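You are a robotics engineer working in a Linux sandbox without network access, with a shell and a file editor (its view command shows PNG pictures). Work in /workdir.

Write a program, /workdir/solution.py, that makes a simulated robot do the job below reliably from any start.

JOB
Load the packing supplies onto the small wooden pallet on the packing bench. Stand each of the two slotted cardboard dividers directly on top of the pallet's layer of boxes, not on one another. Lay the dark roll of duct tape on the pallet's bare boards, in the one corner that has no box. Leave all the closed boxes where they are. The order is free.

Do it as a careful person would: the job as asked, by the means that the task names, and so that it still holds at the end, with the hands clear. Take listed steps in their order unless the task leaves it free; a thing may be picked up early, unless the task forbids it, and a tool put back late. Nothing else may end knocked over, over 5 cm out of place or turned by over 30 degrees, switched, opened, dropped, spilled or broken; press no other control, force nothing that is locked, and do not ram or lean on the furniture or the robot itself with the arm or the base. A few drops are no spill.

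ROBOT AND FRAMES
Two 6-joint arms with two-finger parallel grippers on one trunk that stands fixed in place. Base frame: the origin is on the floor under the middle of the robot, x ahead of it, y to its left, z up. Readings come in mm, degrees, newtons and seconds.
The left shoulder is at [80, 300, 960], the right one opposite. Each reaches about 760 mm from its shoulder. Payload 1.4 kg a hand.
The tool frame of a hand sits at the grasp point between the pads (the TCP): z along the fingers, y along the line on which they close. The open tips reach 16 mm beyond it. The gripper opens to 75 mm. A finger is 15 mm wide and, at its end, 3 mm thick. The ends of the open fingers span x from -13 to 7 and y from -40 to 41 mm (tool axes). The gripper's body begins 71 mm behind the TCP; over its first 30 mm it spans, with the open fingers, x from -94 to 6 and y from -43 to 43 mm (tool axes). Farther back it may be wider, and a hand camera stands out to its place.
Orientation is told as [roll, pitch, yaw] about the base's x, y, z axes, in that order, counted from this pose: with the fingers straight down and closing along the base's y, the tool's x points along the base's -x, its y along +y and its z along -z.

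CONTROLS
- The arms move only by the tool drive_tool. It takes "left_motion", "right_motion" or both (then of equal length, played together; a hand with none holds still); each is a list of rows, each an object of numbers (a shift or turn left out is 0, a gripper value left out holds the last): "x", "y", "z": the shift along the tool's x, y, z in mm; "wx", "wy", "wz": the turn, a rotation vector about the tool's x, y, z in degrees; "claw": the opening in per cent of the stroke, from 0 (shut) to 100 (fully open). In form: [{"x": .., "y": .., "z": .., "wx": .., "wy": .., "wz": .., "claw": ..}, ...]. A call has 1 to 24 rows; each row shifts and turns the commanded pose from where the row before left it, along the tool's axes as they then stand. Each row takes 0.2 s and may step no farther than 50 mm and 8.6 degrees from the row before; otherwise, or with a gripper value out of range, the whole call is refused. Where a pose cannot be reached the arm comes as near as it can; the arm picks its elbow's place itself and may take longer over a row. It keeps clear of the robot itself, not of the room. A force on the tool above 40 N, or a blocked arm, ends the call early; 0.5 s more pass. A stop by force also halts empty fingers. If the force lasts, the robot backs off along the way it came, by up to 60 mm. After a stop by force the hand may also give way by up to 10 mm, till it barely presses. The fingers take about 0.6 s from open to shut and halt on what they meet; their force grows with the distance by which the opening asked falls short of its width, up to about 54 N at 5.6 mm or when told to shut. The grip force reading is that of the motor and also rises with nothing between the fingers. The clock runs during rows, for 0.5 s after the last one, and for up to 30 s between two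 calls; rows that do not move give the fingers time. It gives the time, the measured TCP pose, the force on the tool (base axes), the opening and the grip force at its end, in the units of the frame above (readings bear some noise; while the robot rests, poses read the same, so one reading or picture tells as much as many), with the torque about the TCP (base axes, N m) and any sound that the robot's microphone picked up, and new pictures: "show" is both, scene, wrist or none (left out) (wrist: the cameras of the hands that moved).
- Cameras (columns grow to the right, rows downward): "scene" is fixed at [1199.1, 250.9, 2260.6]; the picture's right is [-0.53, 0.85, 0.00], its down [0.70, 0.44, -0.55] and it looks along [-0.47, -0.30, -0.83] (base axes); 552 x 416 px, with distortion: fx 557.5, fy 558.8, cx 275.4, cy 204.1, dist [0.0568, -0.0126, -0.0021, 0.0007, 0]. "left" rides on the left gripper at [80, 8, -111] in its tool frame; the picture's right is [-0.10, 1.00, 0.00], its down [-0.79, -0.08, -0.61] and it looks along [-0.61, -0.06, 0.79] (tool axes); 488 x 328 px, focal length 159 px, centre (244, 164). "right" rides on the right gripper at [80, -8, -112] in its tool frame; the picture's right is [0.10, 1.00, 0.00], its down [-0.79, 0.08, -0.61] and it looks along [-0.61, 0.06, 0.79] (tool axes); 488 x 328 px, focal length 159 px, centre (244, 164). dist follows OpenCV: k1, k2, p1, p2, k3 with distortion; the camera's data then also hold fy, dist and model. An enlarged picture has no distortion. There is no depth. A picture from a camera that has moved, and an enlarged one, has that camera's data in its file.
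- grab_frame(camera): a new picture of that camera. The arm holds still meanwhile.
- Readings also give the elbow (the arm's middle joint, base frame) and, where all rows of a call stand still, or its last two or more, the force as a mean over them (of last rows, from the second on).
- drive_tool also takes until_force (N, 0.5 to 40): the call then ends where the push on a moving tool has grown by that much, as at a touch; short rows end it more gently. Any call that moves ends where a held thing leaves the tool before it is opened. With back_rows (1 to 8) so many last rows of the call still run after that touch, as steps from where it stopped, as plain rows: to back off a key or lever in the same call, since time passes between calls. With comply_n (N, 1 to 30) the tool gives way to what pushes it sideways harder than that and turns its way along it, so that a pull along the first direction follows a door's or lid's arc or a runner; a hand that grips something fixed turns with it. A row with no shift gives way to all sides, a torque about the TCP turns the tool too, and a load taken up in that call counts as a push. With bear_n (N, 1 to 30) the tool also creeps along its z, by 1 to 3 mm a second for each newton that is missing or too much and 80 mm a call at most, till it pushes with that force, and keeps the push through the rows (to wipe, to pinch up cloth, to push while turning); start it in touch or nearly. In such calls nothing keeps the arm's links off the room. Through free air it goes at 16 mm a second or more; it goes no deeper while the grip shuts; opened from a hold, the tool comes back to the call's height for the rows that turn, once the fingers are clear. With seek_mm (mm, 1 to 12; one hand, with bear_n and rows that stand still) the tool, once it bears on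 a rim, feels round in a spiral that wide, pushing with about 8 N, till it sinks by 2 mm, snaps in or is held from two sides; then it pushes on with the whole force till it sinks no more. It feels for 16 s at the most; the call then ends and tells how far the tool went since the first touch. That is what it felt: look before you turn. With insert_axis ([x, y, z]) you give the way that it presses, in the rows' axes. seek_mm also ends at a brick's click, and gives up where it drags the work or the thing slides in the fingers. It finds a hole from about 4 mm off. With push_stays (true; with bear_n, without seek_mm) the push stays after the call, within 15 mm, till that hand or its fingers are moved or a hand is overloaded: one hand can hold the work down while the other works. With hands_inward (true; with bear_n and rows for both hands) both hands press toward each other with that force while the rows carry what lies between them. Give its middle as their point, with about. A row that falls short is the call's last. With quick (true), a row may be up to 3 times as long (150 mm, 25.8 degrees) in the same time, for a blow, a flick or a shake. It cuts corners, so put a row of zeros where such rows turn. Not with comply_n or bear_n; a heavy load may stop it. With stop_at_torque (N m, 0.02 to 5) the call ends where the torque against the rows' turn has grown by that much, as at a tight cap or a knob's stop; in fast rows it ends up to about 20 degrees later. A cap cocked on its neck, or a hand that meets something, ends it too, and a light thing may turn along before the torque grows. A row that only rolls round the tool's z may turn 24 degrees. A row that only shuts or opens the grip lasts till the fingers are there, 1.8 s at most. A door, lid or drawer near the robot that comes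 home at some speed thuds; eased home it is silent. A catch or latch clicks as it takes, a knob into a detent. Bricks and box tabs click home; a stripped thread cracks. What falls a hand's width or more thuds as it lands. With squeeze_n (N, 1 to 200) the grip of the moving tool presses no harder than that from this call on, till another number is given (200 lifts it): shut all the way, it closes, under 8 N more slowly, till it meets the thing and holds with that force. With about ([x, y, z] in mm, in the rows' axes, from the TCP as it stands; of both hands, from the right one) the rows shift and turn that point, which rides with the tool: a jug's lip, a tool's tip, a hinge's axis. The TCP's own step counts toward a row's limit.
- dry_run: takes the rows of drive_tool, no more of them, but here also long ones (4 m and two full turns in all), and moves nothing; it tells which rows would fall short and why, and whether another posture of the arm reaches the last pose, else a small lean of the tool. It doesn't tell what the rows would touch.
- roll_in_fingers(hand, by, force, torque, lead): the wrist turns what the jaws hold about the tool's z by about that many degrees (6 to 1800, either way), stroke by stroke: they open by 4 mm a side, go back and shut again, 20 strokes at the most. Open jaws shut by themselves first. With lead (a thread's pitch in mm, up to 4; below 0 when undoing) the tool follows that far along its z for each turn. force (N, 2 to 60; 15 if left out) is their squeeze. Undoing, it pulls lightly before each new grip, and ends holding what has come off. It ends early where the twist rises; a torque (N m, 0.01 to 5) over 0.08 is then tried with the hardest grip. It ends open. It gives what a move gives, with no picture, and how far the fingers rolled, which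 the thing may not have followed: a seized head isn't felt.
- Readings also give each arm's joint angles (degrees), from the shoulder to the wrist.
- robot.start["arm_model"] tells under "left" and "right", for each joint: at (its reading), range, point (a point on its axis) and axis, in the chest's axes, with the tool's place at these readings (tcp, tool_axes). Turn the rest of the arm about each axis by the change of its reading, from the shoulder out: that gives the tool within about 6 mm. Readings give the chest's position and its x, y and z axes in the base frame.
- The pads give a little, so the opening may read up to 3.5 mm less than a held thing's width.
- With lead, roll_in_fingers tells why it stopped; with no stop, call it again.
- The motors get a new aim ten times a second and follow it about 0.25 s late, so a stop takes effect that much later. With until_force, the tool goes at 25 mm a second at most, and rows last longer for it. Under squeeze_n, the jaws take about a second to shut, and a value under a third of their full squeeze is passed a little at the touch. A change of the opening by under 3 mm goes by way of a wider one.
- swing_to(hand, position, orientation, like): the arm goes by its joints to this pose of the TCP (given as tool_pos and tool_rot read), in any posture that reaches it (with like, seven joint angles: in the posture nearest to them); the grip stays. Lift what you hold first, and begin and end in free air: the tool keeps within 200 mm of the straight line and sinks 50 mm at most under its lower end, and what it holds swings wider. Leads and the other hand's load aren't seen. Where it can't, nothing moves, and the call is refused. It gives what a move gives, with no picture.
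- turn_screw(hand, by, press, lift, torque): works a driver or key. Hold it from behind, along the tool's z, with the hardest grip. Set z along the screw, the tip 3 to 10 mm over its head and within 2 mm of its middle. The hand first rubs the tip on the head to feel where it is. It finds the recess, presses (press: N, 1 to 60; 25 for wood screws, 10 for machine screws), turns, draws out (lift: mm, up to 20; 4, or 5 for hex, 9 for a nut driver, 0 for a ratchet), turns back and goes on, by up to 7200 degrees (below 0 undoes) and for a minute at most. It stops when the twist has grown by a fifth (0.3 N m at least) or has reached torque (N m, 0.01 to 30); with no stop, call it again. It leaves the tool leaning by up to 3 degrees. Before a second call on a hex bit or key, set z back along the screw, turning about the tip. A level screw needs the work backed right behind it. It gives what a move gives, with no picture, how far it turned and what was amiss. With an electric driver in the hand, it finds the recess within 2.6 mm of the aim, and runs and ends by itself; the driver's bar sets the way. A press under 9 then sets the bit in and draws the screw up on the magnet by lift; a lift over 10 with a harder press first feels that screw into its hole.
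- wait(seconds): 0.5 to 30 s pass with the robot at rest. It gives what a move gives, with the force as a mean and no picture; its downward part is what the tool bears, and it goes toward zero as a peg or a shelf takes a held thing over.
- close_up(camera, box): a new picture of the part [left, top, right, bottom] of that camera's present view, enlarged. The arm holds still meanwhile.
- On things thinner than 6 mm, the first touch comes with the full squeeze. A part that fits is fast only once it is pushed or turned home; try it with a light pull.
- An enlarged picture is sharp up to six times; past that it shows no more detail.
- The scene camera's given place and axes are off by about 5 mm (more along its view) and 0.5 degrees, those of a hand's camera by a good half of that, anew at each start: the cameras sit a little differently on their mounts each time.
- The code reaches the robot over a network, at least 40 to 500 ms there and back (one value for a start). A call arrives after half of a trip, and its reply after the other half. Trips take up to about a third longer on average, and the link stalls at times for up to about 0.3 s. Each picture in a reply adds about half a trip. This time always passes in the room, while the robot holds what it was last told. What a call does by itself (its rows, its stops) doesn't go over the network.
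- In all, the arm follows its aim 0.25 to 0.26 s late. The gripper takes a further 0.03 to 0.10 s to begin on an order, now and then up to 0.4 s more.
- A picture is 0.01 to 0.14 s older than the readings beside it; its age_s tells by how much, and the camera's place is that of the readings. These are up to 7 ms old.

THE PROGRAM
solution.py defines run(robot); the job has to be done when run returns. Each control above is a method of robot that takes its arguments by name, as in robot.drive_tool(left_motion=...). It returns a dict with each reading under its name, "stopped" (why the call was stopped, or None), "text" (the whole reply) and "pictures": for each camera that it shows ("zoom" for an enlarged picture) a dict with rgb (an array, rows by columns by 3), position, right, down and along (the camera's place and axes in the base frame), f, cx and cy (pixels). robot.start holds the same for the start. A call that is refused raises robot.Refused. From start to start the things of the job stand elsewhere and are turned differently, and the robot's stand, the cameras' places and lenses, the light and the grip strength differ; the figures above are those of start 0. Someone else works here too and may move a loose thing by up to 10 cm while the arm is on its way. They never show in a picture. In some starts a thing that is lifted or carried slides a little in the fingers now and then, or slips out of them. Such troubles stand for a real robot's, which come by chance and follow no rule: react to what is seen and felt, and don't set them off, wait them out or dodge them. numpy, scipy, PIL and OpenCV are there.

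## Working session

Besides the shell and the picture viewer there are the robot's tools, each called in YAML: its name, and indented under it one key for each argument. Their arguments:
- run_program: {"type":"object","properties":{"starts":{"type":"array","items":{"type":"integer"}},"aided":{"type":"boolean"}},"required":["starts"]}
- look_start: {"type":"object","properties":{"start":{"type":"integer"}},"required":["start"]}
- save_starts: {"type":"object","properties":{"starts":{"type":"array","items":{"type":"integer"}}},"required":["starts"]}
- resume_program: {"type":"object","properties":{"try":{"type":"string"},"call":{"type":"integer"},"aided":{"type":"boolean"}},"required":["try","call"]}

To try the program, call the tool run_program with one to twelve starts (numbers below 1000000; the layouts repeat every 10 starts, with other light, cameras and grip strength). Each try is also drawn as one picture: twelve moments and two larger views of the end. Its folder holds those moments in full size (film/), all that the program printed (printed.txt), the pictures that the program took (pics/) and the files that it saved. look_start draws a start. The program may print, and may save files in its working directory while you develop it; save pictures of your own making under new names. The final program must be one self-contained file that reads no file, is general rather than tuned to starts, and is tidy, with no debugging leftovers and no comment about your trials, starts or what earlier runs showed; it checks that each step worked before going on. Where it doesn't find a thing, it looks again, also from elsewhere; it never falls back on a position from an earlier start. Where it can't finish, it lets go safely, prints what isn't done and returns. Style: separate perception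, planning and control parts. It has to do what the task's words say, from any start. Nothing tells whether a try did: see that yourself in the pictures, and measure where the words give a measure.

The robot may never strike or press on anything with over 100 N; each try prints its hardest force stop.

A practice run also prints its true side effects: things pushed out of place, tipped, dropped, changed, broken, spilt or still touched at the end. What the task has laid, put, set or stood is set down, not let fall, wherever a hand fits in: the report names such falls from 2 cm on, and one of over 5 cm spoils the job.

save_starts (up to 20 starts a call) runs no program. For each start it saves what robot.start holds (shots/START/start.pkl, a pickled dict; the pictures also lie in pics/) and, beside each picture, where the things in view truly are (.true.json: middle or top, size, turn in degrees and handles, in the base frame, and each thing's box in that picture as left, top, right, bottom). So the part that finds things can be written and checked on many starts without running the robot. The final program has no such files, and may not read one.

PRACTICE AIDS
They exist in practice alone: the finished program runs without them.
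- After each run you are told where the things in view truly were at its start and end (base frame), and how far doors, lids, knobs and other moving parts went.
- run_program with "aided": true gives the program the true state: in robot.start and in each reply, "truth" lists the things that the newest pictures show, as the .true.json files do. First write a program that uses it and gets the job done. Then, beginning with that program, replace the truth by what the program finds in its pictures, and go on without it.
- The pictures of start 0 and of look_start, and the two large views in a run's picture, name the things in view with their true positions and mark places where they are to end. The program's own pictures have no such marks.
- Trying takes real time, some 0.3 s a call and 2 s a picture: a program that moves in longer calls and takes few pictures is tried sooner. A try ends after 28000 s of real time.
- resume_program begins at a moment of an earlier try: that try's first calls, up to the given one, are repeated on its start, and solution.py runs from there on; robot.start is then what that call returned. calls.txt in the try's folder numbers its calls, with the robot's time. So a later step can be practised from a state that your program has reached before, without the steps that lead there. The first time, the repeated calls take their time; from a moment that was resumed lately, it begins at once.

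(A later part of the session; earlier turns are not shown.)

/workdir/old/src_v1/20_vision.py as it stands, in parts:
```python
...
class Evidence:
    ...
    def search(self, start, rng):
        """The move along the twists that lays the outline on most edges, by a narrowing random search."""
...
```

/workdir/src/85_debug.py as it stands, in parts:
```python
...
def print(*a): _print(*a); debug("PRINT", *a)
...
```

```bash
cd /workdir && cat runs/007_start13/debug.txt | cut -c1-190; grep -A22 -m1 "plan tape" runs/007_start1/debug.txt | cut -c1-190
```

```text
0 route right [ 259. -537. 1240.]
3 route left [ 263.  419. 1168.] [ 259.  537. 1240.]
7 pallet [ 616.8 -255.3 1063.7] -0.29 (-1, 1)
7 route right [ 349. -277. 1280.]
20 sight 0 layer <[ 611.5 -241.9 1090.8] yaw 1.7 tilt 2.8 s 0.93 n 94> moved [-5.3 13.5 27.1] tcp in thing [-254.9  -32.5  200.8]
20 learn right [  1.    2.6  -2.   13.2  -7.9 -15.7] 1.85 [-0.6  0.9  0.8  0.9 -0.6  1.7]
20 route right [ 259. -537. 1240.]
25 pallet [ 607.3 -250.7 1068.2] -0.29 (-1, 1)
25 route left [ 264.   94. 1280.]
29 sight 1 layer <[ 597.7 -264.  1079.4] yaw -1.4 tilt 1.5 s 0.60 n 110> moved [ -9.5 -13.3  11.2] tcp in thing [-339.3  344.8  212.2]
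29 learn left [1.4 0.6 1.2 4.7 1.6 0.9] 1.76 [ 0.3  0.6 -0.3  1.   1.   0. ]
29 route left [ 259.  537. 1240.]
35 pallet [ 605.8 -249.6 1063.2] -0.29 (-1, 1)
35 rough divider <[ 519.1  230.3 1003. ] yaw -0.5 tilt 0.0 s 0.78 n 69> <[534.6 226.5 972.1] yaw -0.7 tilt 0.0 s 0.58 n 69> <[ 489.5  236.5 1058.9] yaw -0.7 tilt 0.0 s 0.44 n 69> <[ 487.2  1
35 measure 2 divider <[ 518.2  230.5 1005.3] yaw -0.4 tilt 0.1 s 0.79 n 69> moved [-0.8  0.1  2.3]
35 measure 3 divider <[ 518.4  230.4 1003.9] yaw -0.4 tilt 0.1 s 0.80 n 69> moved [-16.2   3.9  31.7]
35 measure 4 divider <[481.5 271.5 999.4] yaw -90.3 tilt 0.6 s 0.52 n 71> moved [-14.2   4.   32.4]
35 rough tape <[732.7 254.  960.4] yaw 0.0 tilt 0.0 s 0.94 n 78> <[ 663.2  267.6 1061.2] yaw 0.0 tilt 0.0 s 0.39 n 79> <[803.7 239.2 849.8] yaw 0.0 tilt 0.0 s 0.39 n 79> <[ 594.9  217.8 1059
35 measure 5 tape <[732.7 254.5 961. ] yaw 0.0 tilt 0.1 s 0.86 n 77> moved [-0.   0.4  0.6]
35 measure 6 tape <[ 656.6  267.6 1067.8] yaw 0.1 tilt 7.4 s 0.36 n 79> moved [-6.6 -0.   6.6]
35 measure 7 tape <[803.9 244.6 864.8] yaw -0.1 tilt 8.2 s 0.26 n 78> moved [ 0.3  5.4 14.9]
35 survey divider True [ 518.4  230.4 1003.9] -0; divider True [518.4 230.4 853.9] -0; tape True [732.7 254.5 961. ] 0;
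35 plan divider [ 518.4  230.4 1003.9] right [-40. -41. 118.] pitch 95.00 [ 605.1 -389.6 1063.2] -0.29
51 route right [ 326.  -64. 1173.] [ 351.  190. 1152.]
59 sight 8 divider <[ 511.4  232.3 1001.8] yaw 0.1 tilt 0.7 s 0.84 n 35> moved [-7.1  1.9 -2. ] tcp in thing [-160.5  -40.1  151.6]
59 learn right [-0.7 -0.  -0.4  6.7  1.1  2.5] 0.99 [-1.1  0.9  0.5  1.5 -0.1  1.4]
64 sight 9 divider <[ 519.4  225.1 1002.6] yaw -0.2 tilt 0.1 s 0.84 n 41> moved [ 3.2 -3.6  0.1] tcp in thing [-117.3  -37.8  116.7]
64 learn right [ 0.1  0.1  0.2 -2.8  3.1  0.1] 0.41 [-0.8  1.   0.4  1.8 -0.1  1.7]
70 sight 10 divider <[ 517.7  226.8 1002.2] yaw -0.2 tilt 0.2 s 0.81 n 28> moved [ 1.4 -1.2  0. ] tcp in thing [-41.4 -40.7 118.7]
70 learn right [ 0.   0.1  0.3 -0.9  1.   0.1] 0.22 [-0.7  0.9  0.4  2.2 -0.1  2. ]
70 grip miss [-1.4  0.3  0.7] [-0.2 -0.   0.2] thing [ 516.5  227.9 1001.9]
70 TRUE ([520.0, 230.0, 1085.0], -90.0, 0) ([520.0, 229.0, 935.0], -90.0, 0)
73 grip 0.70 50.10
76 sight 11 divider <[ 516.5  229.5 1031.3] yaw 0.6 tilt 0.4 s 0.89 n 25> moved [-0.   2.   0.7] tcp in thing [-40.4 -41.8 118.5]
76 held 0.70 0.40 [-40.4 -41.8 118.5]
76 route right [ 451.  -46. 1271.] [ 565. -431. 1214.]
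88 sight 12 divider <[ 598.3 -388.5 1088.5] yaw -0.2 tilt 1.8 s 0.80 n 25> moved [-0.5 -1.6  2.2] tcp in thing [-40.2 -41.6 117.7]
88 held 0.70 1.85 [-40.2 -41.6 117.7]
88 measure 13 divider <[ 607.4 -384.8 1087.9] yaw -0.4 tilt 1.1 s 0.88 n 56> moved [ 9.1  3.7 -0.7]
88 learn right [-0.1 -0.8 -0.2  7.4  4.1 -1.1] 1.37 [ 0.1  1.7  0.3  0.8 -0.8  2. ]
88 hover [ 2.3  4.8 24.7] 1.08
94 sight 14 divider <[ 602.8 -389.2 1078.8] yaw 1.5 tilt 1.2 s 0.79 n 25> moved [-0.9 -0.5 -0.4] tcp in thing [-39.9 -40.8 119.2]
94 held 0.70 1.18 [-39.9 -40.8 119.2]
94 measure 15 divider <[ 604.2 -388.8 1078.7] yaw 0.3 tilt 0.2 s 0.91 n 56> moved [ 1.4  0.4 -0.1]
94 learn right [ 0.1  1.1 -1.2  2.7  0.9  0.5] 1.26 [ 0.6  1.8 -0.2  1.7 -2.1  1.9]
94 hover [-0.9  0.8 15.5] 0.25
99 sight 16 divider <[ 604.9 -390.  1075.5] yaw -1.0 tilt 0.5 s 0.86 n 25> moved [-0.1  0.1 -0.1] tcp in thing [-40.4 -41.3 118.5]
99 held 0.70 0.48 [-40.4 -41.3 118.5]
99 measure 17 divider <[ 604.7 -392.4 1075.6] yaw -0.7 tilt 0.2 s 0.90 n 55> moved [-0.1 -2.4  0.1]
99 learn right [-0.3  0.1  0.4  0.3 -2.1  0.4] 0.50 [ 0.4  1.9 -0.3  1.7 -1.7  1.7]
99 hover [-0.4 -2.8 12.4] 0.22
108 down False [ 0.1 -0.1 -2.7]
108 TRUE ([607.0, -388.0, 1145.0], -90.0, 1) ([520.0, 230.0, 935.0], -90.0, 0)
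114 route right [ 259. -537. 1240.]
116 measure 18 divider <[ 606.4 -390.9 1060.1] yaw -0.4 tilt 0.4 s 0.90 n 55> moved [ 1.3 -1.3 -3.1]
116 measure 19 divider <[518.7 230.5 854.9] yaw -0.4 tilt 0.6 s 0.84 n 69> moved [0.3 0.1 1. ]
116 measure 20 tape <[732.5 254.4 961.5] yaw 0.0 tilt 0.1 s 0.86 n 79> moved [-0.2 -0.   0.5]
116 survey divider True [ 606.4 -390.9 1060.1] -0; divider True [518.7 230.5 854.9] -0; tape True [732.5 254.4 961.5] 0;
116 plan divider [518.7 230.5 854.9] right [-40. -41. 118.] pitch 80.00 [ 666.6 -109.9 1063.2] -0.29
121 route right [ 350.  191. 1001.]
129 sight 21 divider <[505.  233.3 851.5] yaw -0.5 tilt 1.3 s 0.88 n 43> moved [-13.7   2.8  -3.5] tcp in thing [-150.3  -42.7  153.9]
129 learn right [ 0.1  0.8  0.1 15.8 -3.2  5.5] 1.80 [-1.1  1.6 -0.8  2.  -0.2  1. ]
134 sight 22 divider <[517.7 225.7 853.8] yaw -0.8 tilt 0.1 s 0.83 n 49> moved [ 2.3 -3.4  0.4] tcp in thing [-117.8  -38.   116.6]
134 learn right [-0.  -0.6  0.2 -3.3  3.  -1.5] 0.78 [-0.7  1.8 -0.7  1.  -0.7  0.5]
140 sight 23 divider <[515.9 225.9 853.4] yaw 0.2 tilt 0.9 s 0.76 n 37> moved [ 0.4 -2.1 -0.9] tcp in thing [-42.3 -40.1 119. ]
140 learn right [ 0.8 -0.5 -1.  -2.2  1.1 -0.1] 0.64 [-0.4  2.  -0.7  0.3 -1.5  1. ]
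148 sight 24 divider <[513.1 226.5 856.4] yaw 2.1 tilt 1.5 s 0.68 n 37> moved [-2.8 -1.6  1.5] tcp in thing [-40.5 -40.  119.4]
148 learn right [ 1.3 -1.2 -2.5 -1.4  0.6 -3.2] 1.51 [-0.1  2.5 -0.4 -1.5 -3.5  1.6]
148 grip miss [-0.5  1.   1.4] [ 1.6 -1.4 -2.6] thing [515.8 227.5 857. ]
148 TRUE ([608.0, -388.0, 1145.0], -90.0, 0) ([520.0, 230.0, 935.0], -90.0, 0)
151 grip 0.70 49.60
154 sight 25 divider <[519.4 229.2 885.7] yaw -1.2 tilt 3.6 s 0.71 n 25> moved [ 4.8  2.  -0.8] tcp in thing [-36.8 -40.6 124.1]
154 held 0.70 3.60 [-36.8 -40.6 124.1]
154 route right [ 428.  205. 1047.] [ 428.   14. 1264.] [ 630. -150. 1219.]
169 sight 26 divider <[ 662.7 -108.4 1093.7] yaw -1.0 tilt 0.7 s 0.79 n 25> moved [-0.3  1.3  0.3] tcp in thing [-36.7 -41.5 124.1]
169 held 0.70 0.74 [-36.7 -41.5 124.1]
169 measure 27 divider <[ 650.5 -105.6 1085.3] yaw 0.9 tilt 3.8 s 0.88 n 51> moved [-12.1   2.8  -8.3]
169 learn right [-0.5  3.2  1.9 -3.7  2.7 -6.2] 1.63 [-0.2  2.4 -0.6  1.  -1.8  1.5]
169 hover [-16.    4.3  22.1] 3.78
174 sight 28 divider <[ 669.9 -111.1 1077.3] yaw -1.1 tilt 0.7 s 0.81 n 25> moved [ 2.6 -1.2  0.2] tcp in thing [-38.2 -41.7 122.8]
174 held 0.70 0.68 [-38.2 -41.7 122.8]
174 measure 29 divider <[ 667.  -108.5 1077.3] yaw -0.1 tilt 0.2 s 0.87 n 53> moved [-2.9  2.6  0. ]
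174 learn right [ 0.4  0.7  1.  -0.6  1.1  0.2] 0.72 [-0.3  2.3 -0.8  1.6 -0.9  1.8]
174 hover [ 0.4  1.4 14.1] 0.18
179 sight 30 divider <[ 666.6 -112.1 1071.4] yaw -1.1 tilt 0.5 s 0.78 n 25> moved [-0.5 -0.8 -0.9] tcp in thing [-37.7 -41.6 123. ]
179 held 0.70 0.47 [-37.7 -41.6 123. ]
179 measure 31 divider <[ 667.4 -112.6 1072. ] yaw -0.8 tilt 0.3 s 0.87 n 52> moved [ 0.8 -0.4  0.6]
179 learn right [ 0.2 -0.   0.3  1.  -1.   0.4] 0.31 [-0.5  2.3 -0.8  1.5 -0.5  1.8]
179 hover [ 0.8 -2.6  8.8] 0.32
186 down False [ 2.3 -0.1 -2.5]
186 TRUE ([608.0, -388.0, 1145.0], -90.0, 0) ([668.0, -108.0, 1146.0], -90.0, 1)
192 route right [ 259. -537. 1240.]
196 measure 32 divider <[ 606.5 -391.1 1059.9] yaw -0.4 tilt 0.4 s 0.90 n 55> moved [ 0.1 -0.2 -0.1]
196 measure 33 divider <[ 668.6 -110.  1061. ] yaw -0.4 tilt 0.4 s 0.86 n 59> moved [ 2.  -0.  -2.2]
196 measure 34 tape <[732.2 254.4 962.1] yaw 0.0 tilt 0.0 s 0.87 n 79> moved [-0.3 -0.   0.6]
196 survey divider True [ 606.5 -391.1 1059.9] -0; divider True [ 668.6 -110.  1061. ] -0; tape True [732.2 254.4 962.1] 0;
196 plan tape [732.2 254.4 962.1] left [ -7.3 -44.4  44.3] pitch 62.00 [472.9 -50.9 953.2] -35.29
200 route left [ 651.  225. 1101.]
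206 sight 35 tape <[734.6 258.7 963.9] yaw 0.5 tilt 0.3 s 0.88 n 70> moved [2.4 4.3 1.8] tcp in thing [-82.6 -32.2 137.9]
206 learn left [ 0.   0.2 -0.5 -2.2 -3.6 -1.5] 0.37 [ 0.   0.6 -0.2  1.2  0.8  0.1]
212 sight 36 tape <[732.1 257.  963. ] yaw -0.0 tilt 0.8 s 0.90 n 28> moved [-1.   2.3  0.5] tcp in thing [-25.1 -42.4  84. ]
212 learn left [-0.2 -0.8  0.  -0.1 -2.  -0.7] 0.72 [-0.1  0.7 -0.1  0.3  0.8  0. ]
216 sight 37 tape <[735.1 255.2 964.8] yaw 0.0 tilt 0.2 s 0.93 n 30> moved [-0.2  0.5  0.5] tcp in thing [ -7.4 -45.5  67.2]
216 learn left [-0.1  0.3 -0.1  0.4 -0.4 -0.4] 0.24 [-0.1  0.7 -0.1  0.5  0.7 -0. ]
222 sight 38 tape <[733.3 256.1 964.7] yaw 0.1 tilt 0.5 s 0.89 n 30> moved [-1.1  1.3  0.9] tcp in thing [ -7.6 -45.7  42. ]
222 learn left [ 0.3 -0.4 -0.2  0.6 -1.5 -1.2] 0.35 [-0.3  0.8  0.  -0.   0.7  0.3]
228 sight 39 tape <[735.3 256.6 963.5] yaw 0.2 tilt 0.1 s 0.87 n 30> moved [ 0.5  1.7 -1.1] tcp in thing [ -8.  -46.6  46.8]
228 learn left [-0.   0.2 -0.2 -0.6 -1.6  1.2] 0.23 [-0.4  0.7 -0.   0.3  0.6  0.3]
230 sight 40 tape <[734.4 255.1 964. ] yaw -0.1 tilt 0.1 s 0.84 n 30> moved [ 0.   0.  -0.1] tcp in thing [ -7.6 -44.3  44.5]
230 learn left [-0.  -0.   0.  -0.   0.   0.1] 0.03 [-0.4  0.7 -0.   0.3  0.6  0.2]
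230 grip miss [-0.4  0.1  0.2] [-0.1  0.1 -0.1] thing [734.5 255.1 964.1]
230 TRUE ([732.0, 255.0, 994.0], -14.0, 0)
234 grip 24.10 50.20
234 PRINT the left hand can't reach that far
191 plan tape [720.1 266.  969.2] left [ -7.1 -44.6  44.1] pitch 60.00 [468.3 -49.4 960.3] -35.06
195 route left [ 640.  236. 1108.]
200 sight 35 tape <[720.  264.  977.3] yaw -0.7 tilt 0.5 s 0.94 n 73> moved [-0.2 -2.   8.1] tcp in thing [-79.6 -28.3 133.8]
200 learn left [-0.6  0.1  0.7  0.8  2.3 -7.7] 1.02 [ 0.3 -0.3  0.6  2.8  0.3 -1.9]
206 sight 36 tape <[721.7 265.5 973.4] yaw -0.4 tilt 0.6 s 0.94 n 32> moved [0.  0.1 1.2] tcp in thing [-27.2 -42.   83.7]
206 learn left [-0.1 -0.5  0.3 -0.5 -0.1 -1.4] 0.63 [ 0.3 -0.3  0.8  2.2  0.4 -2. ]
216 sight 37 tape <[727.2 265.5 977.8] yaw -0.5 tilt 0.2 s 0.97 n 32> moved [3.4 0.2 4. ] tcp in thing [-15.3 -44.3  30.8]
216 learn left [ 0.1  0.3  0.3 -3.1 -0.3 -4. ] 0.64 [ 0.2 -0.2  0.9  2.3  0.6 -2.1]
227 PRINT the left hand can't reach that far
227 route left [ 259.  538. 1240.]
232 measure 38 divider <[ 603.7 -388.5 1068. ] yaw 0.3 tilt 0.3 s 0.88 n 47> moved [-0. -0. -0.]
232 measure 39 divider <[ 665.4 -106.6 1068. ] yaw 0.0 tilt 0.6 s 0.88 n 53> moved [ 0.   0.  -0.1]
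232 measure 40 tape <[712.9 266.1 969.2] yaw -0.4 tilt 0.1 s 0.91 n 79> moved [-13.3   0.8  -6. ]
232 survey divider True [ 603.7 -388.5 1068. ] 0; divider True [ 665.4 -106.6 1068. ] 0; tape True [712.9 266.1 969.2] -0;
232 plan tape [712.9 266.1 969.2] left [ -7.8 -44.7  44.4] pitch 58.00 [468.3 -49.4 960.3] -35.06
235 route left [ 631.  236. 1109.]
240 sight 41 tape <[715.7 266.6 969.7] yaw -0.6 tilt 0.2 s 0.95 n 73> moved [2.8 0.5 0.5] tcp in thing [-85.1 -32.6 139.2]
240 learn left [-0.1 -0.1  0.2 -3.  -0.5 -0.7] 0.66 [ 0.2 -0.3  1.   2.3  0.6 -2.2]
246 sight 42 tape <[715.1 264.4 972.6] yaw -0.7 tilt 0.2 s 0.88 n 77> moved [-0.2 -1.4  2. ] tcp in thing [-28.5 -40.6  83.2]
246 learn left [ 0.1  0.1  0.1  0.4  1.2 -2.1] 0.20 [ 0.2 -0.2  1.1  2.2  0.7 -2.1]
251 sight 43 tape <[722.7 264.9 975.1] yaw -1.5 tilt 0.2 s 0.95 n 31> moved [ 7.3 -0.8  4.1] tcp in thing [-14.6 -44.4  68.9]
251 learn left [ 0.  -0.1  0.9 -6.7  0.5 -4.1] 1.60 [ 0.1 -0.2  1.2  2.2  1.2 -2.4]
261 PRINT the left hand can't reach that far
```

```bash
cd /workdir && awk '$1>195 && $1<228' runs/007_start1/moves.txt | cut -c1-230; awk '$1>205' runs/007_start13/moves.txt | cut -c1-230
```

```text
195.2 left n1 true [ 259.   536.9 1237. ] aim [ 259.4  537.6 1240. ] op 58.0 F [-1.0, -1.0, -2.1] q [-50.06, -26.75, 91.98, 39.8, 89.34, -1.57] lead [0.11, 0.51, -1.02, 0.47, 0.34, 0.3]  []
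199.6 left n19 true [ 639.1  237.7 1112.8] aim [ 639.5  235.9 1108.4] op 58.0 F [-12.3, 1.3, -5.8] q [5.07, 32.04, 52.77, 31.77, 85.05, -3.76] lead [0.05, 0.43, -0.05, 0.21, -0.52, -0.37]  []
200.4 left n1 true [ 639.9  235.7 1110.9] aim [ 639.8  234.1 1103.9] op 58.0 F [1.5, 1.2, 1.9] q [5.08, 32.32, 52.72, 31.67, 84.28, -4.27] lead [0.1, 0.58, -0.05, 0.51, -0.27, -0.23]  []
203.4 left n3 true [ 656.   234.7 1083. ] aim [ 659.6  231.8 1082.5] op 58.0 F [-11.5, 1.7, -5.5] q [5.25, 36.02, 51.37, 30.54, 84.3, -4.27] lead [0.26, 1.24, -1.89, 0.59, -0.05, -0.29]  []
204.6 left n3 true [ 679.3  227.7 1076.4] aim [ 680.7  226.  1072. ] op 58.0 F [-10.3, 1.0, -4.7] q [5.73, 42.13, 43.71, 30.65, 84.34, -4.35] lead [0.27, 0.81, -0.74, 0.41, 0.39, -0.38]  []
205.8 left n3 true [ 695.1  223.8 1057.2] aim [ 696.2  223.1 1051.8] op 58.0 F [-9.7, 0.9, -3.7] q [6.13, 47.12, 39.18, 30.54, 85.07, -4.4] lead [0.17, 1.12, -1.32, 0.98, 0.3, -0.5]  []
208.8 left n3 true [ 705.2  222.5 1046.5] aim [ 707.4  221.6 1043.9] op 58.0 F [-13.6, 2.4, -5.2] q [6.17, 52.05, 31.91, 33.98, 85.03, -4.74] lead [0.14, 1.06, -1.42, 0.44, 0.23, -0.26]  []
209.8 left n2 true [ 717.8  220.6 1055.7] aim [ 718.1  220.  1038.8] op 58.0 F [-10.2, 0.5, -1.3] q [6.23, 56.71, 22.87, 35.72, 85.06, -4.68] lead [0.08, 5.28, -8.26, 5.4, 0.06, -0.17]  []
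211.5 left n5 true [ 713.1  220.9 1010.2] aim [ 713.5  220.6 1015.3] op 58.0 F [7.1, -0.8, 2.2] q [6.25, 60.4, 21.82, 39.47, 85.06, -4.7] lead [-0.0, 5.82, -12.79, 6.61, -0.12, -0.07]  []
212.7 left n3 true [ 711.2  220.8 1016.3] aim [ 710.4  221.2 1005.8] op 58.0 F [-8.3, 1.4, -2.3] q [6.22, 59.59, 22.14, 39.68, 84.85, -4.77] lead [-0.06, 7.16, -13.11, 7.61, -0.08, 0.1]  []
214.2 left n3 true [ 715.3  221.9 1008.6] aim [710.  221.9 991.6] op 58.0 F [-6.6, 0.4, -0.2] q [6.09, 61.44, 20.29, 39.77, 84.83, -4.8] lead [0.02, 6.49, -11.27, 7.91, -0.02, 0.31]  []
215.2 left n2 true [ 714.3  221.5 1008.6] aim [709.6 221.  997.2] op 58.0 F [-3.3, 0.0, 0.2] q [6.12, 61.29, 20.43, 39.99, 84.77, -4.82] lead [0.07, 6.13, -11.41, 7.69, 0.09, 0.53]  []
216.2 left n1 true [ 712.4  220.7 1005.8] aim [ 709.3  220.7 1001.2] op 58.0 F [7.4, -0.2, 1.2] q [6.27, 61.34, 20.49, 40.57, 85.13, -4.4] lead [-0.03, 5.72, -11.46, 7.11, -0.15, 0.34]  []
218.7 left n1 true [ 710.8  221.  1006.1] aim [708.7 220.4 998.7] op 58.0 F [-5.6, 0.5, -0.7] q [6.2, 60.83, 20.88, 40.6, 85.07, -4.43] lead [0.03, 6.24, -11.85, 7.08, -0.09, 0.37]  []
219.7 left n2 true [705.  222.5 993.8] aim [700.9 221.5 984.1] op 58.0 F [-8.9, 1.1, -2.1] q [6.09, 59.12, 25.71, 39.61, 84.92, -4.35] lead [0.1, 1.8, -2.64, 2.99, 0.01, 0.28]  []
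221.3 left n5 true [ 698.8  222.1 1024.7] aim [ 699.1  221.6 1030.8] op 58.0 F [10.6, -2.0, 3.8] q [6.19, 51.98, 34.37, 34.66, 84.99, -4.37] lead [0.02, 0.32, -1.73, 0.96, -0.02, 0.2]  []
222.8 left n4 true [ 696.6  222.2 1053.6] aim [ 697.   223.  1063.9] op 58.0 F [-5.0, 0.4, -3.6] q [6.22, 47.72, 38.18, 31.25, 85.06, -4.36] lead [-0.12, -0.36, -0.93, 0.14, -0.18, 0.1]  []
223.8 left n2 true [ 682.4  225.1 1067.2] aim [ 683.3  226.8 1077. ] op 58.0 F [10.8, -1.2, 4.8] q [6.09, 43.15, 43.06, 30.94, 85.03, -4.38] lead [-0.28, -0.34, -0.77, -0.12, -0.39, 0.11]  []
224.8 left n2 true [ 671.7  229.5 1080.9] aim [ 670.3  231.6 1089.6] op 58.0 F [0.3, 0.1, -0.4] q [5.71, 39.69, 46.16, 30.83, 84.73, -4.39] lead [-0.34, -0.85, 0.09, -0.15, -0.55, 0.12]  []
226.1 left n3 true [ 656.3  232.6 1095.2] aim [ 654.3  235.7 1101.4] op 58.0 F [8.1, -1.9, 3.3] q [5.45, 35.45, 49.96, 31.09, 84.43, -4.2] lead [-0.46, -0.72, 0.09, 0.14, -0.68, -0.07]  []
227.1 left n2 true [ 642.1  238.6 1104.7] aim [ 640.2  240.5 1112.3] op 58.0 F [7.6, -0.9, 5.8] q [4.86, 31.79, 53.47, 31.38, 83.94, -4.22] lead [-0.32, -0.24, -1.17, 1.11, -0.6, -0.27]  []
205.7 left n1 true [ 651.7  225.8 1101.6] aim [ 652.8  221.6 1097.4] op 58.1 F [0.2, 0.2, 0.1] q [6.15, 32.5, 54.2, 30.17, 83.58, -3.09] lead [0.34, 0.91, -0.96, 0.71, -0.16, -0.08]  []
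208.9 left n3 true [ 666.8  220.1 1080.2] aim [ 670.   215.6 1078.1] op 58.1 F [-11.6, 1.6, -5.2] q [6.21, 37.18, 50.7, 29.91, 83.57, -3.11] lead [0.41, 0.57, -0.14, -0.86, 0.15, 0.18]  []
210.2 left n3 true [ 687.5  216.6 1066.5] aim [ 690.6  212.5 1062. ] op 58.1 F [-9.9, 1.8, -3.1] q [6.39, 41.37, 48.07, 26.71, 83.92, -2.78] lead [0.42, 1.02, -0.78, -0.17, 0.4, 0.32]  []
211.5 left n3 true [ 708.2  214.4 1046.9] aim [ 708.9  210.2 1041.4] op 58.1 F [-14.9, 1.3, -4.7] q [6.41, 47.59, 41.86, 26.49, 84.15, -2.4] lead [0.52, 0.89, -0.81, 0.53, 0.71, 0.3]  []
214.6 left n3 true [ 719.6  210.3 1040.6] aim [ 719.6  207.2 1034.1] op 58.1 F [-10.7, 1.4, -3.1] q [6.7, 52.39, 34.31, 29.81, 84.95, -2.36] lead [0.27, 0.75, -0.46, 0.48, 0.08, 0.19]  []
216.1 left n3 true [ 727.4  209.5 1031.3] aim [ 727.7  207.2 1025.3] op 58.1 F [-12.8, 1.3, -3.1] q [6.68, 57.53, 26.25, 33.34, 84.92, -2.28] lead [0.11, 2.34, -3.86, 2.46, -0.35, -0.07]  []
219.0 left n2 true [ 726.8  209.2 1013.1] aim [ 727.7  207.1 1019. ] op 58.1 F [6.8, -0.3, 1.5] q [6.64, 58.89, 26.25, 33.89, 84.69, -2.55] lead [0.11, -0.51, 0.36, -0.82, -0.17, 0.12]  []
220.3 left n3 true [ 728.1  208.6 1013.5] aim [ 727.7  207.8 1025.4] op 58.1 F [14.9, -1.5, 3.1] q [6.64, 55.45, 34.1, 27.78, 84.54, -2.51] lead [0.08, -1.05, 0.18, -0.41, 0.08, 0.21]  []
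221.2 left n1 true [ 727.1  210.  1014.3] aim [ 726.6  209.3 1025.7] op 58.1 F [10.8, -1.8, 2.7] q [6.53, 54.87, 35.01, 27.46, 84.53, -2.51] lead [0.12, -1.77, 1.87, -1.67, 0.3, 0.23]  []
222.5 left n3 true [ 726.1  210.5 1007.3] aim [ 726.3  209.8 1019.5] op 58.1 F [12.6, -0.8, 2.2] q [6.56, 52.66, 41.14, 23.01, 84.82, -2.41] lead [0.09, -0.87, -0.15, -0.32, 0.15, 0.07]  []
225.1 left n1 true [ 726.7  210.1 1020.5] aim [ 727.7  209.8 1021.3] op 58.1 F [-1.0, -0.2, -0.5] q [6.49, 52.64, 38.5, 25.07, 84.82, -2.34] lead [-0.02, 0.3, -0.6, 0.12, -0.1, 0.18]  []
226.4 left n3 true [ 727.5  209.8 1017.9] aim [ 728.5  210.3 1009.6] op 58.1 F [-5.4, 0.0, -0.6] q [6.4, 53.34, 37.57, 25.62, 84.43, -2.27] lead [-0.06, 0.75, -0.0, -0.09, 0.04, 0.21]  []
227.5 left n2 true [ 727.4  210.  1010.4] aim [ 728.4  211.1 1000.6] op 58.1 F [1.0, -1.2, 2.0] q [6.4, 53.5, 38.55, 25.08, 84.52, -2.19] lead [-0.09, 1.04, -0.38, 0.23, 0.08, 0.16]  []
230.4 left n2 true [ 726.8  210.7 1008.6] aim [728.2 211.8 998.7] op 58.1 F [-1.0, 0.2, 0.6] q [6.23, 53.64, 38.68, 25.0, 84.55, -2.19] lead [-0.08, 1.02, -0.23, 0.01, 0.14, 0.06]  []
233.6 left n1 true [ 728.5  211.3 1007. ] aim [728.2 211.8 998.9] op 24.1 F [-1.9, -1.4, 1.5] q [6.21, 54.61, 37.14, 25.78, 84.69, -2.4] lead [-0.06, 0.05, 1.32, -0.77, 0.0, 0.27]  []
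```

```bash
cd /workdir && cat > dev/e4.py <<'E'
import re,glob,numpy as np,sys
np.set_printoptions(precision=2,suppress=True)
for f in sorted(glob.glob(sys.argv[1]+'/moves.txt')):
  for side in ('right','left'):
    Q=[];L=[]
    for l in open(f):
        if f' {side} ' not in l[:16]: continue
        m=re.search(r'q (\[.*?\]) lead (\[.*?\])',l); Q.append(eval(m[1]));L.append(eval(m[2]))
    Q=np.array(Q);L=np.array(L);D=np.diff(Q,axis=0);L=L[1:]
    out=[]
    for j in range(6):
        p=L[(D[:,j]>.4)&(D[:,j]<8),j];n=L[(D[:,j]<-.4)&(D[:,j]>-8),j]
        out.append(f'{np.median(p) if len(p) else 0:+.2f}({np.std(p) if len(p) else 0:.2f})/{np.median(n) if len(n) else 0:+.2f}({np.std(n) if len(n) else 0:.2f})')
    print(f[5:17],side[0],' '.join(out))
E
python3 dev/e4.py 'runs/007*'
```

```text
007_start1/m r +0.47(0.09)/+0.00(0.20) +0.66(0.30)/-1.03(0.47) +0.53(0.36)/+0.25(3.92) -0.79(0.65)/-0.95(0.71) +0.11(0.43)/-0.35(0.27) -0.30(0.37)/-0.53(0.43)
007_start1/m l +0.26(0.01)/-0.32(0.00) +1.25(1.49)/-0.52(1.96) -0.17(1.36)/-1.57(2.91) +1.33(1.88)/+0.23(0.95) +0.30(0.50)/-0.33(0.28) -0.12(0.34)/-0.42(0.29)
007_start13/ r +0.21(0.07)/-0.22(0.10) +0.82(0.20)/-0.51(0.26) -0.30(0.69)/-0.88(4.14) +0.65(0.51)/-0.18(0.68) +0.27(0.39)/-0.33(0.29) +0.31(0.29)/-0.11(0.31)
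007_start13/ l +0.00(0.00)/+0.00(0.00) +0.75(0.73)/-0.96(0.52) +0.23(0.72)/-0.53(0.69) +0.12(1.03)/-0.32(0.24) +0.08(0.00)/-0.20(0.23) +0.00(0.00)/-0.08(0.30)
007_start4/m r +0.21(0.21)/-0.33(0.13) +1.08(0.36)/-0.50(0.17) -0.09(0.60)/-0.81(0.62) +0.15(0.57)/-0.51(0.45) +0.35(0.34)/-0.21(0.29) +0.34(0.30)/-0.22(0.34)
007_start4/m l +0.03(0.03)/+0.09(0.17) +0.87(0.48)/-0.75(0.64) -0.55(0.45)/-0.85(0.63) +0.24(1.04)/-0.45(1.10) +0.22(0.14)/+0.37(0.28) +0.14(0.17)/-0.32(0.52)
007_start5/m r +0.18(0.14)/-0.24(0.10) +0.74(0.23)/-0.56(0.47) -0.12(0.51)/-0.84(1.06) +0.77(0.61)/-0.24(0.86) +0.44(0.23)/-0.34(0.27) +0.33(0.32)/+0.02(0.23)
007_start5/m l +0.29(0.01)/+0.00(0.00) +0.67(0.74)/-1.39(0.55) +0.37(1.83)/-0.56(0.68) -0.24(1.32)/-3.19(1.51) +0.06(2.26)/-0.14(0.37) -1.04(0.78)/-0.30(0.36)
```

```bash
cd /workdir && ls -la src dev runs 2>/dev/null | head -80 && wc -l src/*.py && cat dev/build.sh
```

```text
dev:
total 12832
drwxr-xr-x  2 agent agent    4096 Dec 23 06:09 .
drwxr-xr-x 10 agent agent    4096 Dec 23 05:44 ..
-rw-r--r--  1 agent agent    3234 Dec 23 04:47 base0.py
-rw-r--r--  1 agent agent      80 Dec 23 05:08 build.sh
-rw-r--r--  1 agent agent    1988 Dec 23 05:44 devlib.py
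-rw-r--r--  1 agent agent    1565 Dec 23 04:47 e1.py
-rw-r--r--  1 agent agent    2085 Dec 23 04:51 e2.py
-rw-r--r--  1 agent agent    2473 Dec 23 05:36 e3.py
-rw-r--r--  1 agent agent     713 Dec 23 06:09 e4.py
-rw-r--r--  1 agent agent    1834 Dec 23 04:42 kin.py
-rw-r--r--  1 agent agent 3193825 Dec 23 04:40 m0.png
-rw-r--r--  1 agent agent 3297862 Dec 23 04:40 m1.png
-rw-r--r--  1 agent agent 3216854 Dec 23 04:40 m2.png
-rw-r--r--  1 agent agent     727 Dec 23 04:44 mont.py
-rw-r--r--  1 agent agent    1132 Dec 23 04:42 t1.py
-rw-r--r--  1 agent agent     512 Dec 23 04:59 t2.py
-rw-r--r--  1 agent agent     785 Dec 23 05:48 t3.py
-rw-r--r--  1 agent agent    1798 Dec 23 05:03 t4.py
-rw-r--r--  1 agent agent    1835 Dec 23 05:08 t5.py
-rw-r--r--  1 agent agent    2648 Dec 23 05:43 t6.py
-rw-r--r--  1 agent agent     943 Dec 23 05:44 t7.py
-rw-r--r--  1 agent agent    2076 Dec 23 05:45 t8.py
-rw-r--r--  1 agent agent 3346384 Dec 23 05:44 v.png

runs:
total 60
drwxr-xr-x 15 agent agent 4096 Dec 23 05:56 .
drwxr-xr-x 10 agent agent 4096 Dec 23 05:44 ..
drwxr-xr-x  4 agent agent 4096 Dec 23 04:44 002_start0
drwxr-xr-x  4 agent agent 4096 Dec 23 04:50 003_start0
drwxr-xr-x  4 agent agent 4096 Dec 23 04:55 004_start0
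drwxr-xr-x  4 agent agent 4096 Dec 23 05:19 005_start0
drwxr-xr-x  4 agent agent 4096 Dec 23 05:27 006_start1
drwxr-xr-x  4 agent agent 4096 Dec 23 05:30 006_start13
drwxr-xr-x  4 agent agent 4096 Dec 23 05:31 006_start2
drwxr-xr-x  4 agent agent 4096 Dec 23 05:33 006_start4
drwxr-xr-x  4 agent agent 4096 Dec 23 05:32 006_start5
drwxr-xr-x  4 agent agent 4096 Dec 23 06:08 007_start1
drwxr-xr-x  4 agent agent 4096 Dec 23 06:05 007_start13
drwxr-xr-x  4 agent agent 4096 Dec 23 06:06 007_start4
drwxr-xr-x  4 agent agent 4096 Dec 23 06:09 007_start5

src:
total 96
drwxr-xr-x  2 agent agent  4096 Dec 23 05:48 .
drwxr-xr-x 10 agent agent  4096 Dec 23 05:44 ..
-rw-r--r--  1 agent agent  4410 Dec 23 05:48 10_geometry.py
-rw-r--r--  1 agent agent 19262 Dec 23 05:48 20_vision.py
-rw-r--r--  1 agent agent 10082 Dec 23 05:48 30_world.py
-rw-r--r--  1 agent agent  9314 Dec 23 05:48 40_arm.py
-rw-r--r--  1 agent agent  9239 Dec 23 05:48 50_plan.py
-rw-r--r--  1 agent agent  6005 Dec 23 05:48 60_control.py
-rw-r--r--  1 agent agent  7828 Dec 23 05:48 70_job.py
-rw-r--r--  1 agent agent  2534 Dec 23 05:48 85_debug.py
-rw-r--r--  1 agent agent    38 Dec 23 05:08 90_run.py
  139 src/10_geometry.py
  366 src/20_vision.py
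  212 src/30_world.py
  179 src/40_arm.py
  175 src/50_plan.py
  138 src/60_control.py
  157 src/70_job.py
   44 src/85_debug.py
    2 src/90_run.py
 1412 total
cd /workdir; cat src/[0-9]*.py > solution.py; python3 -m py_compile solution.py
```

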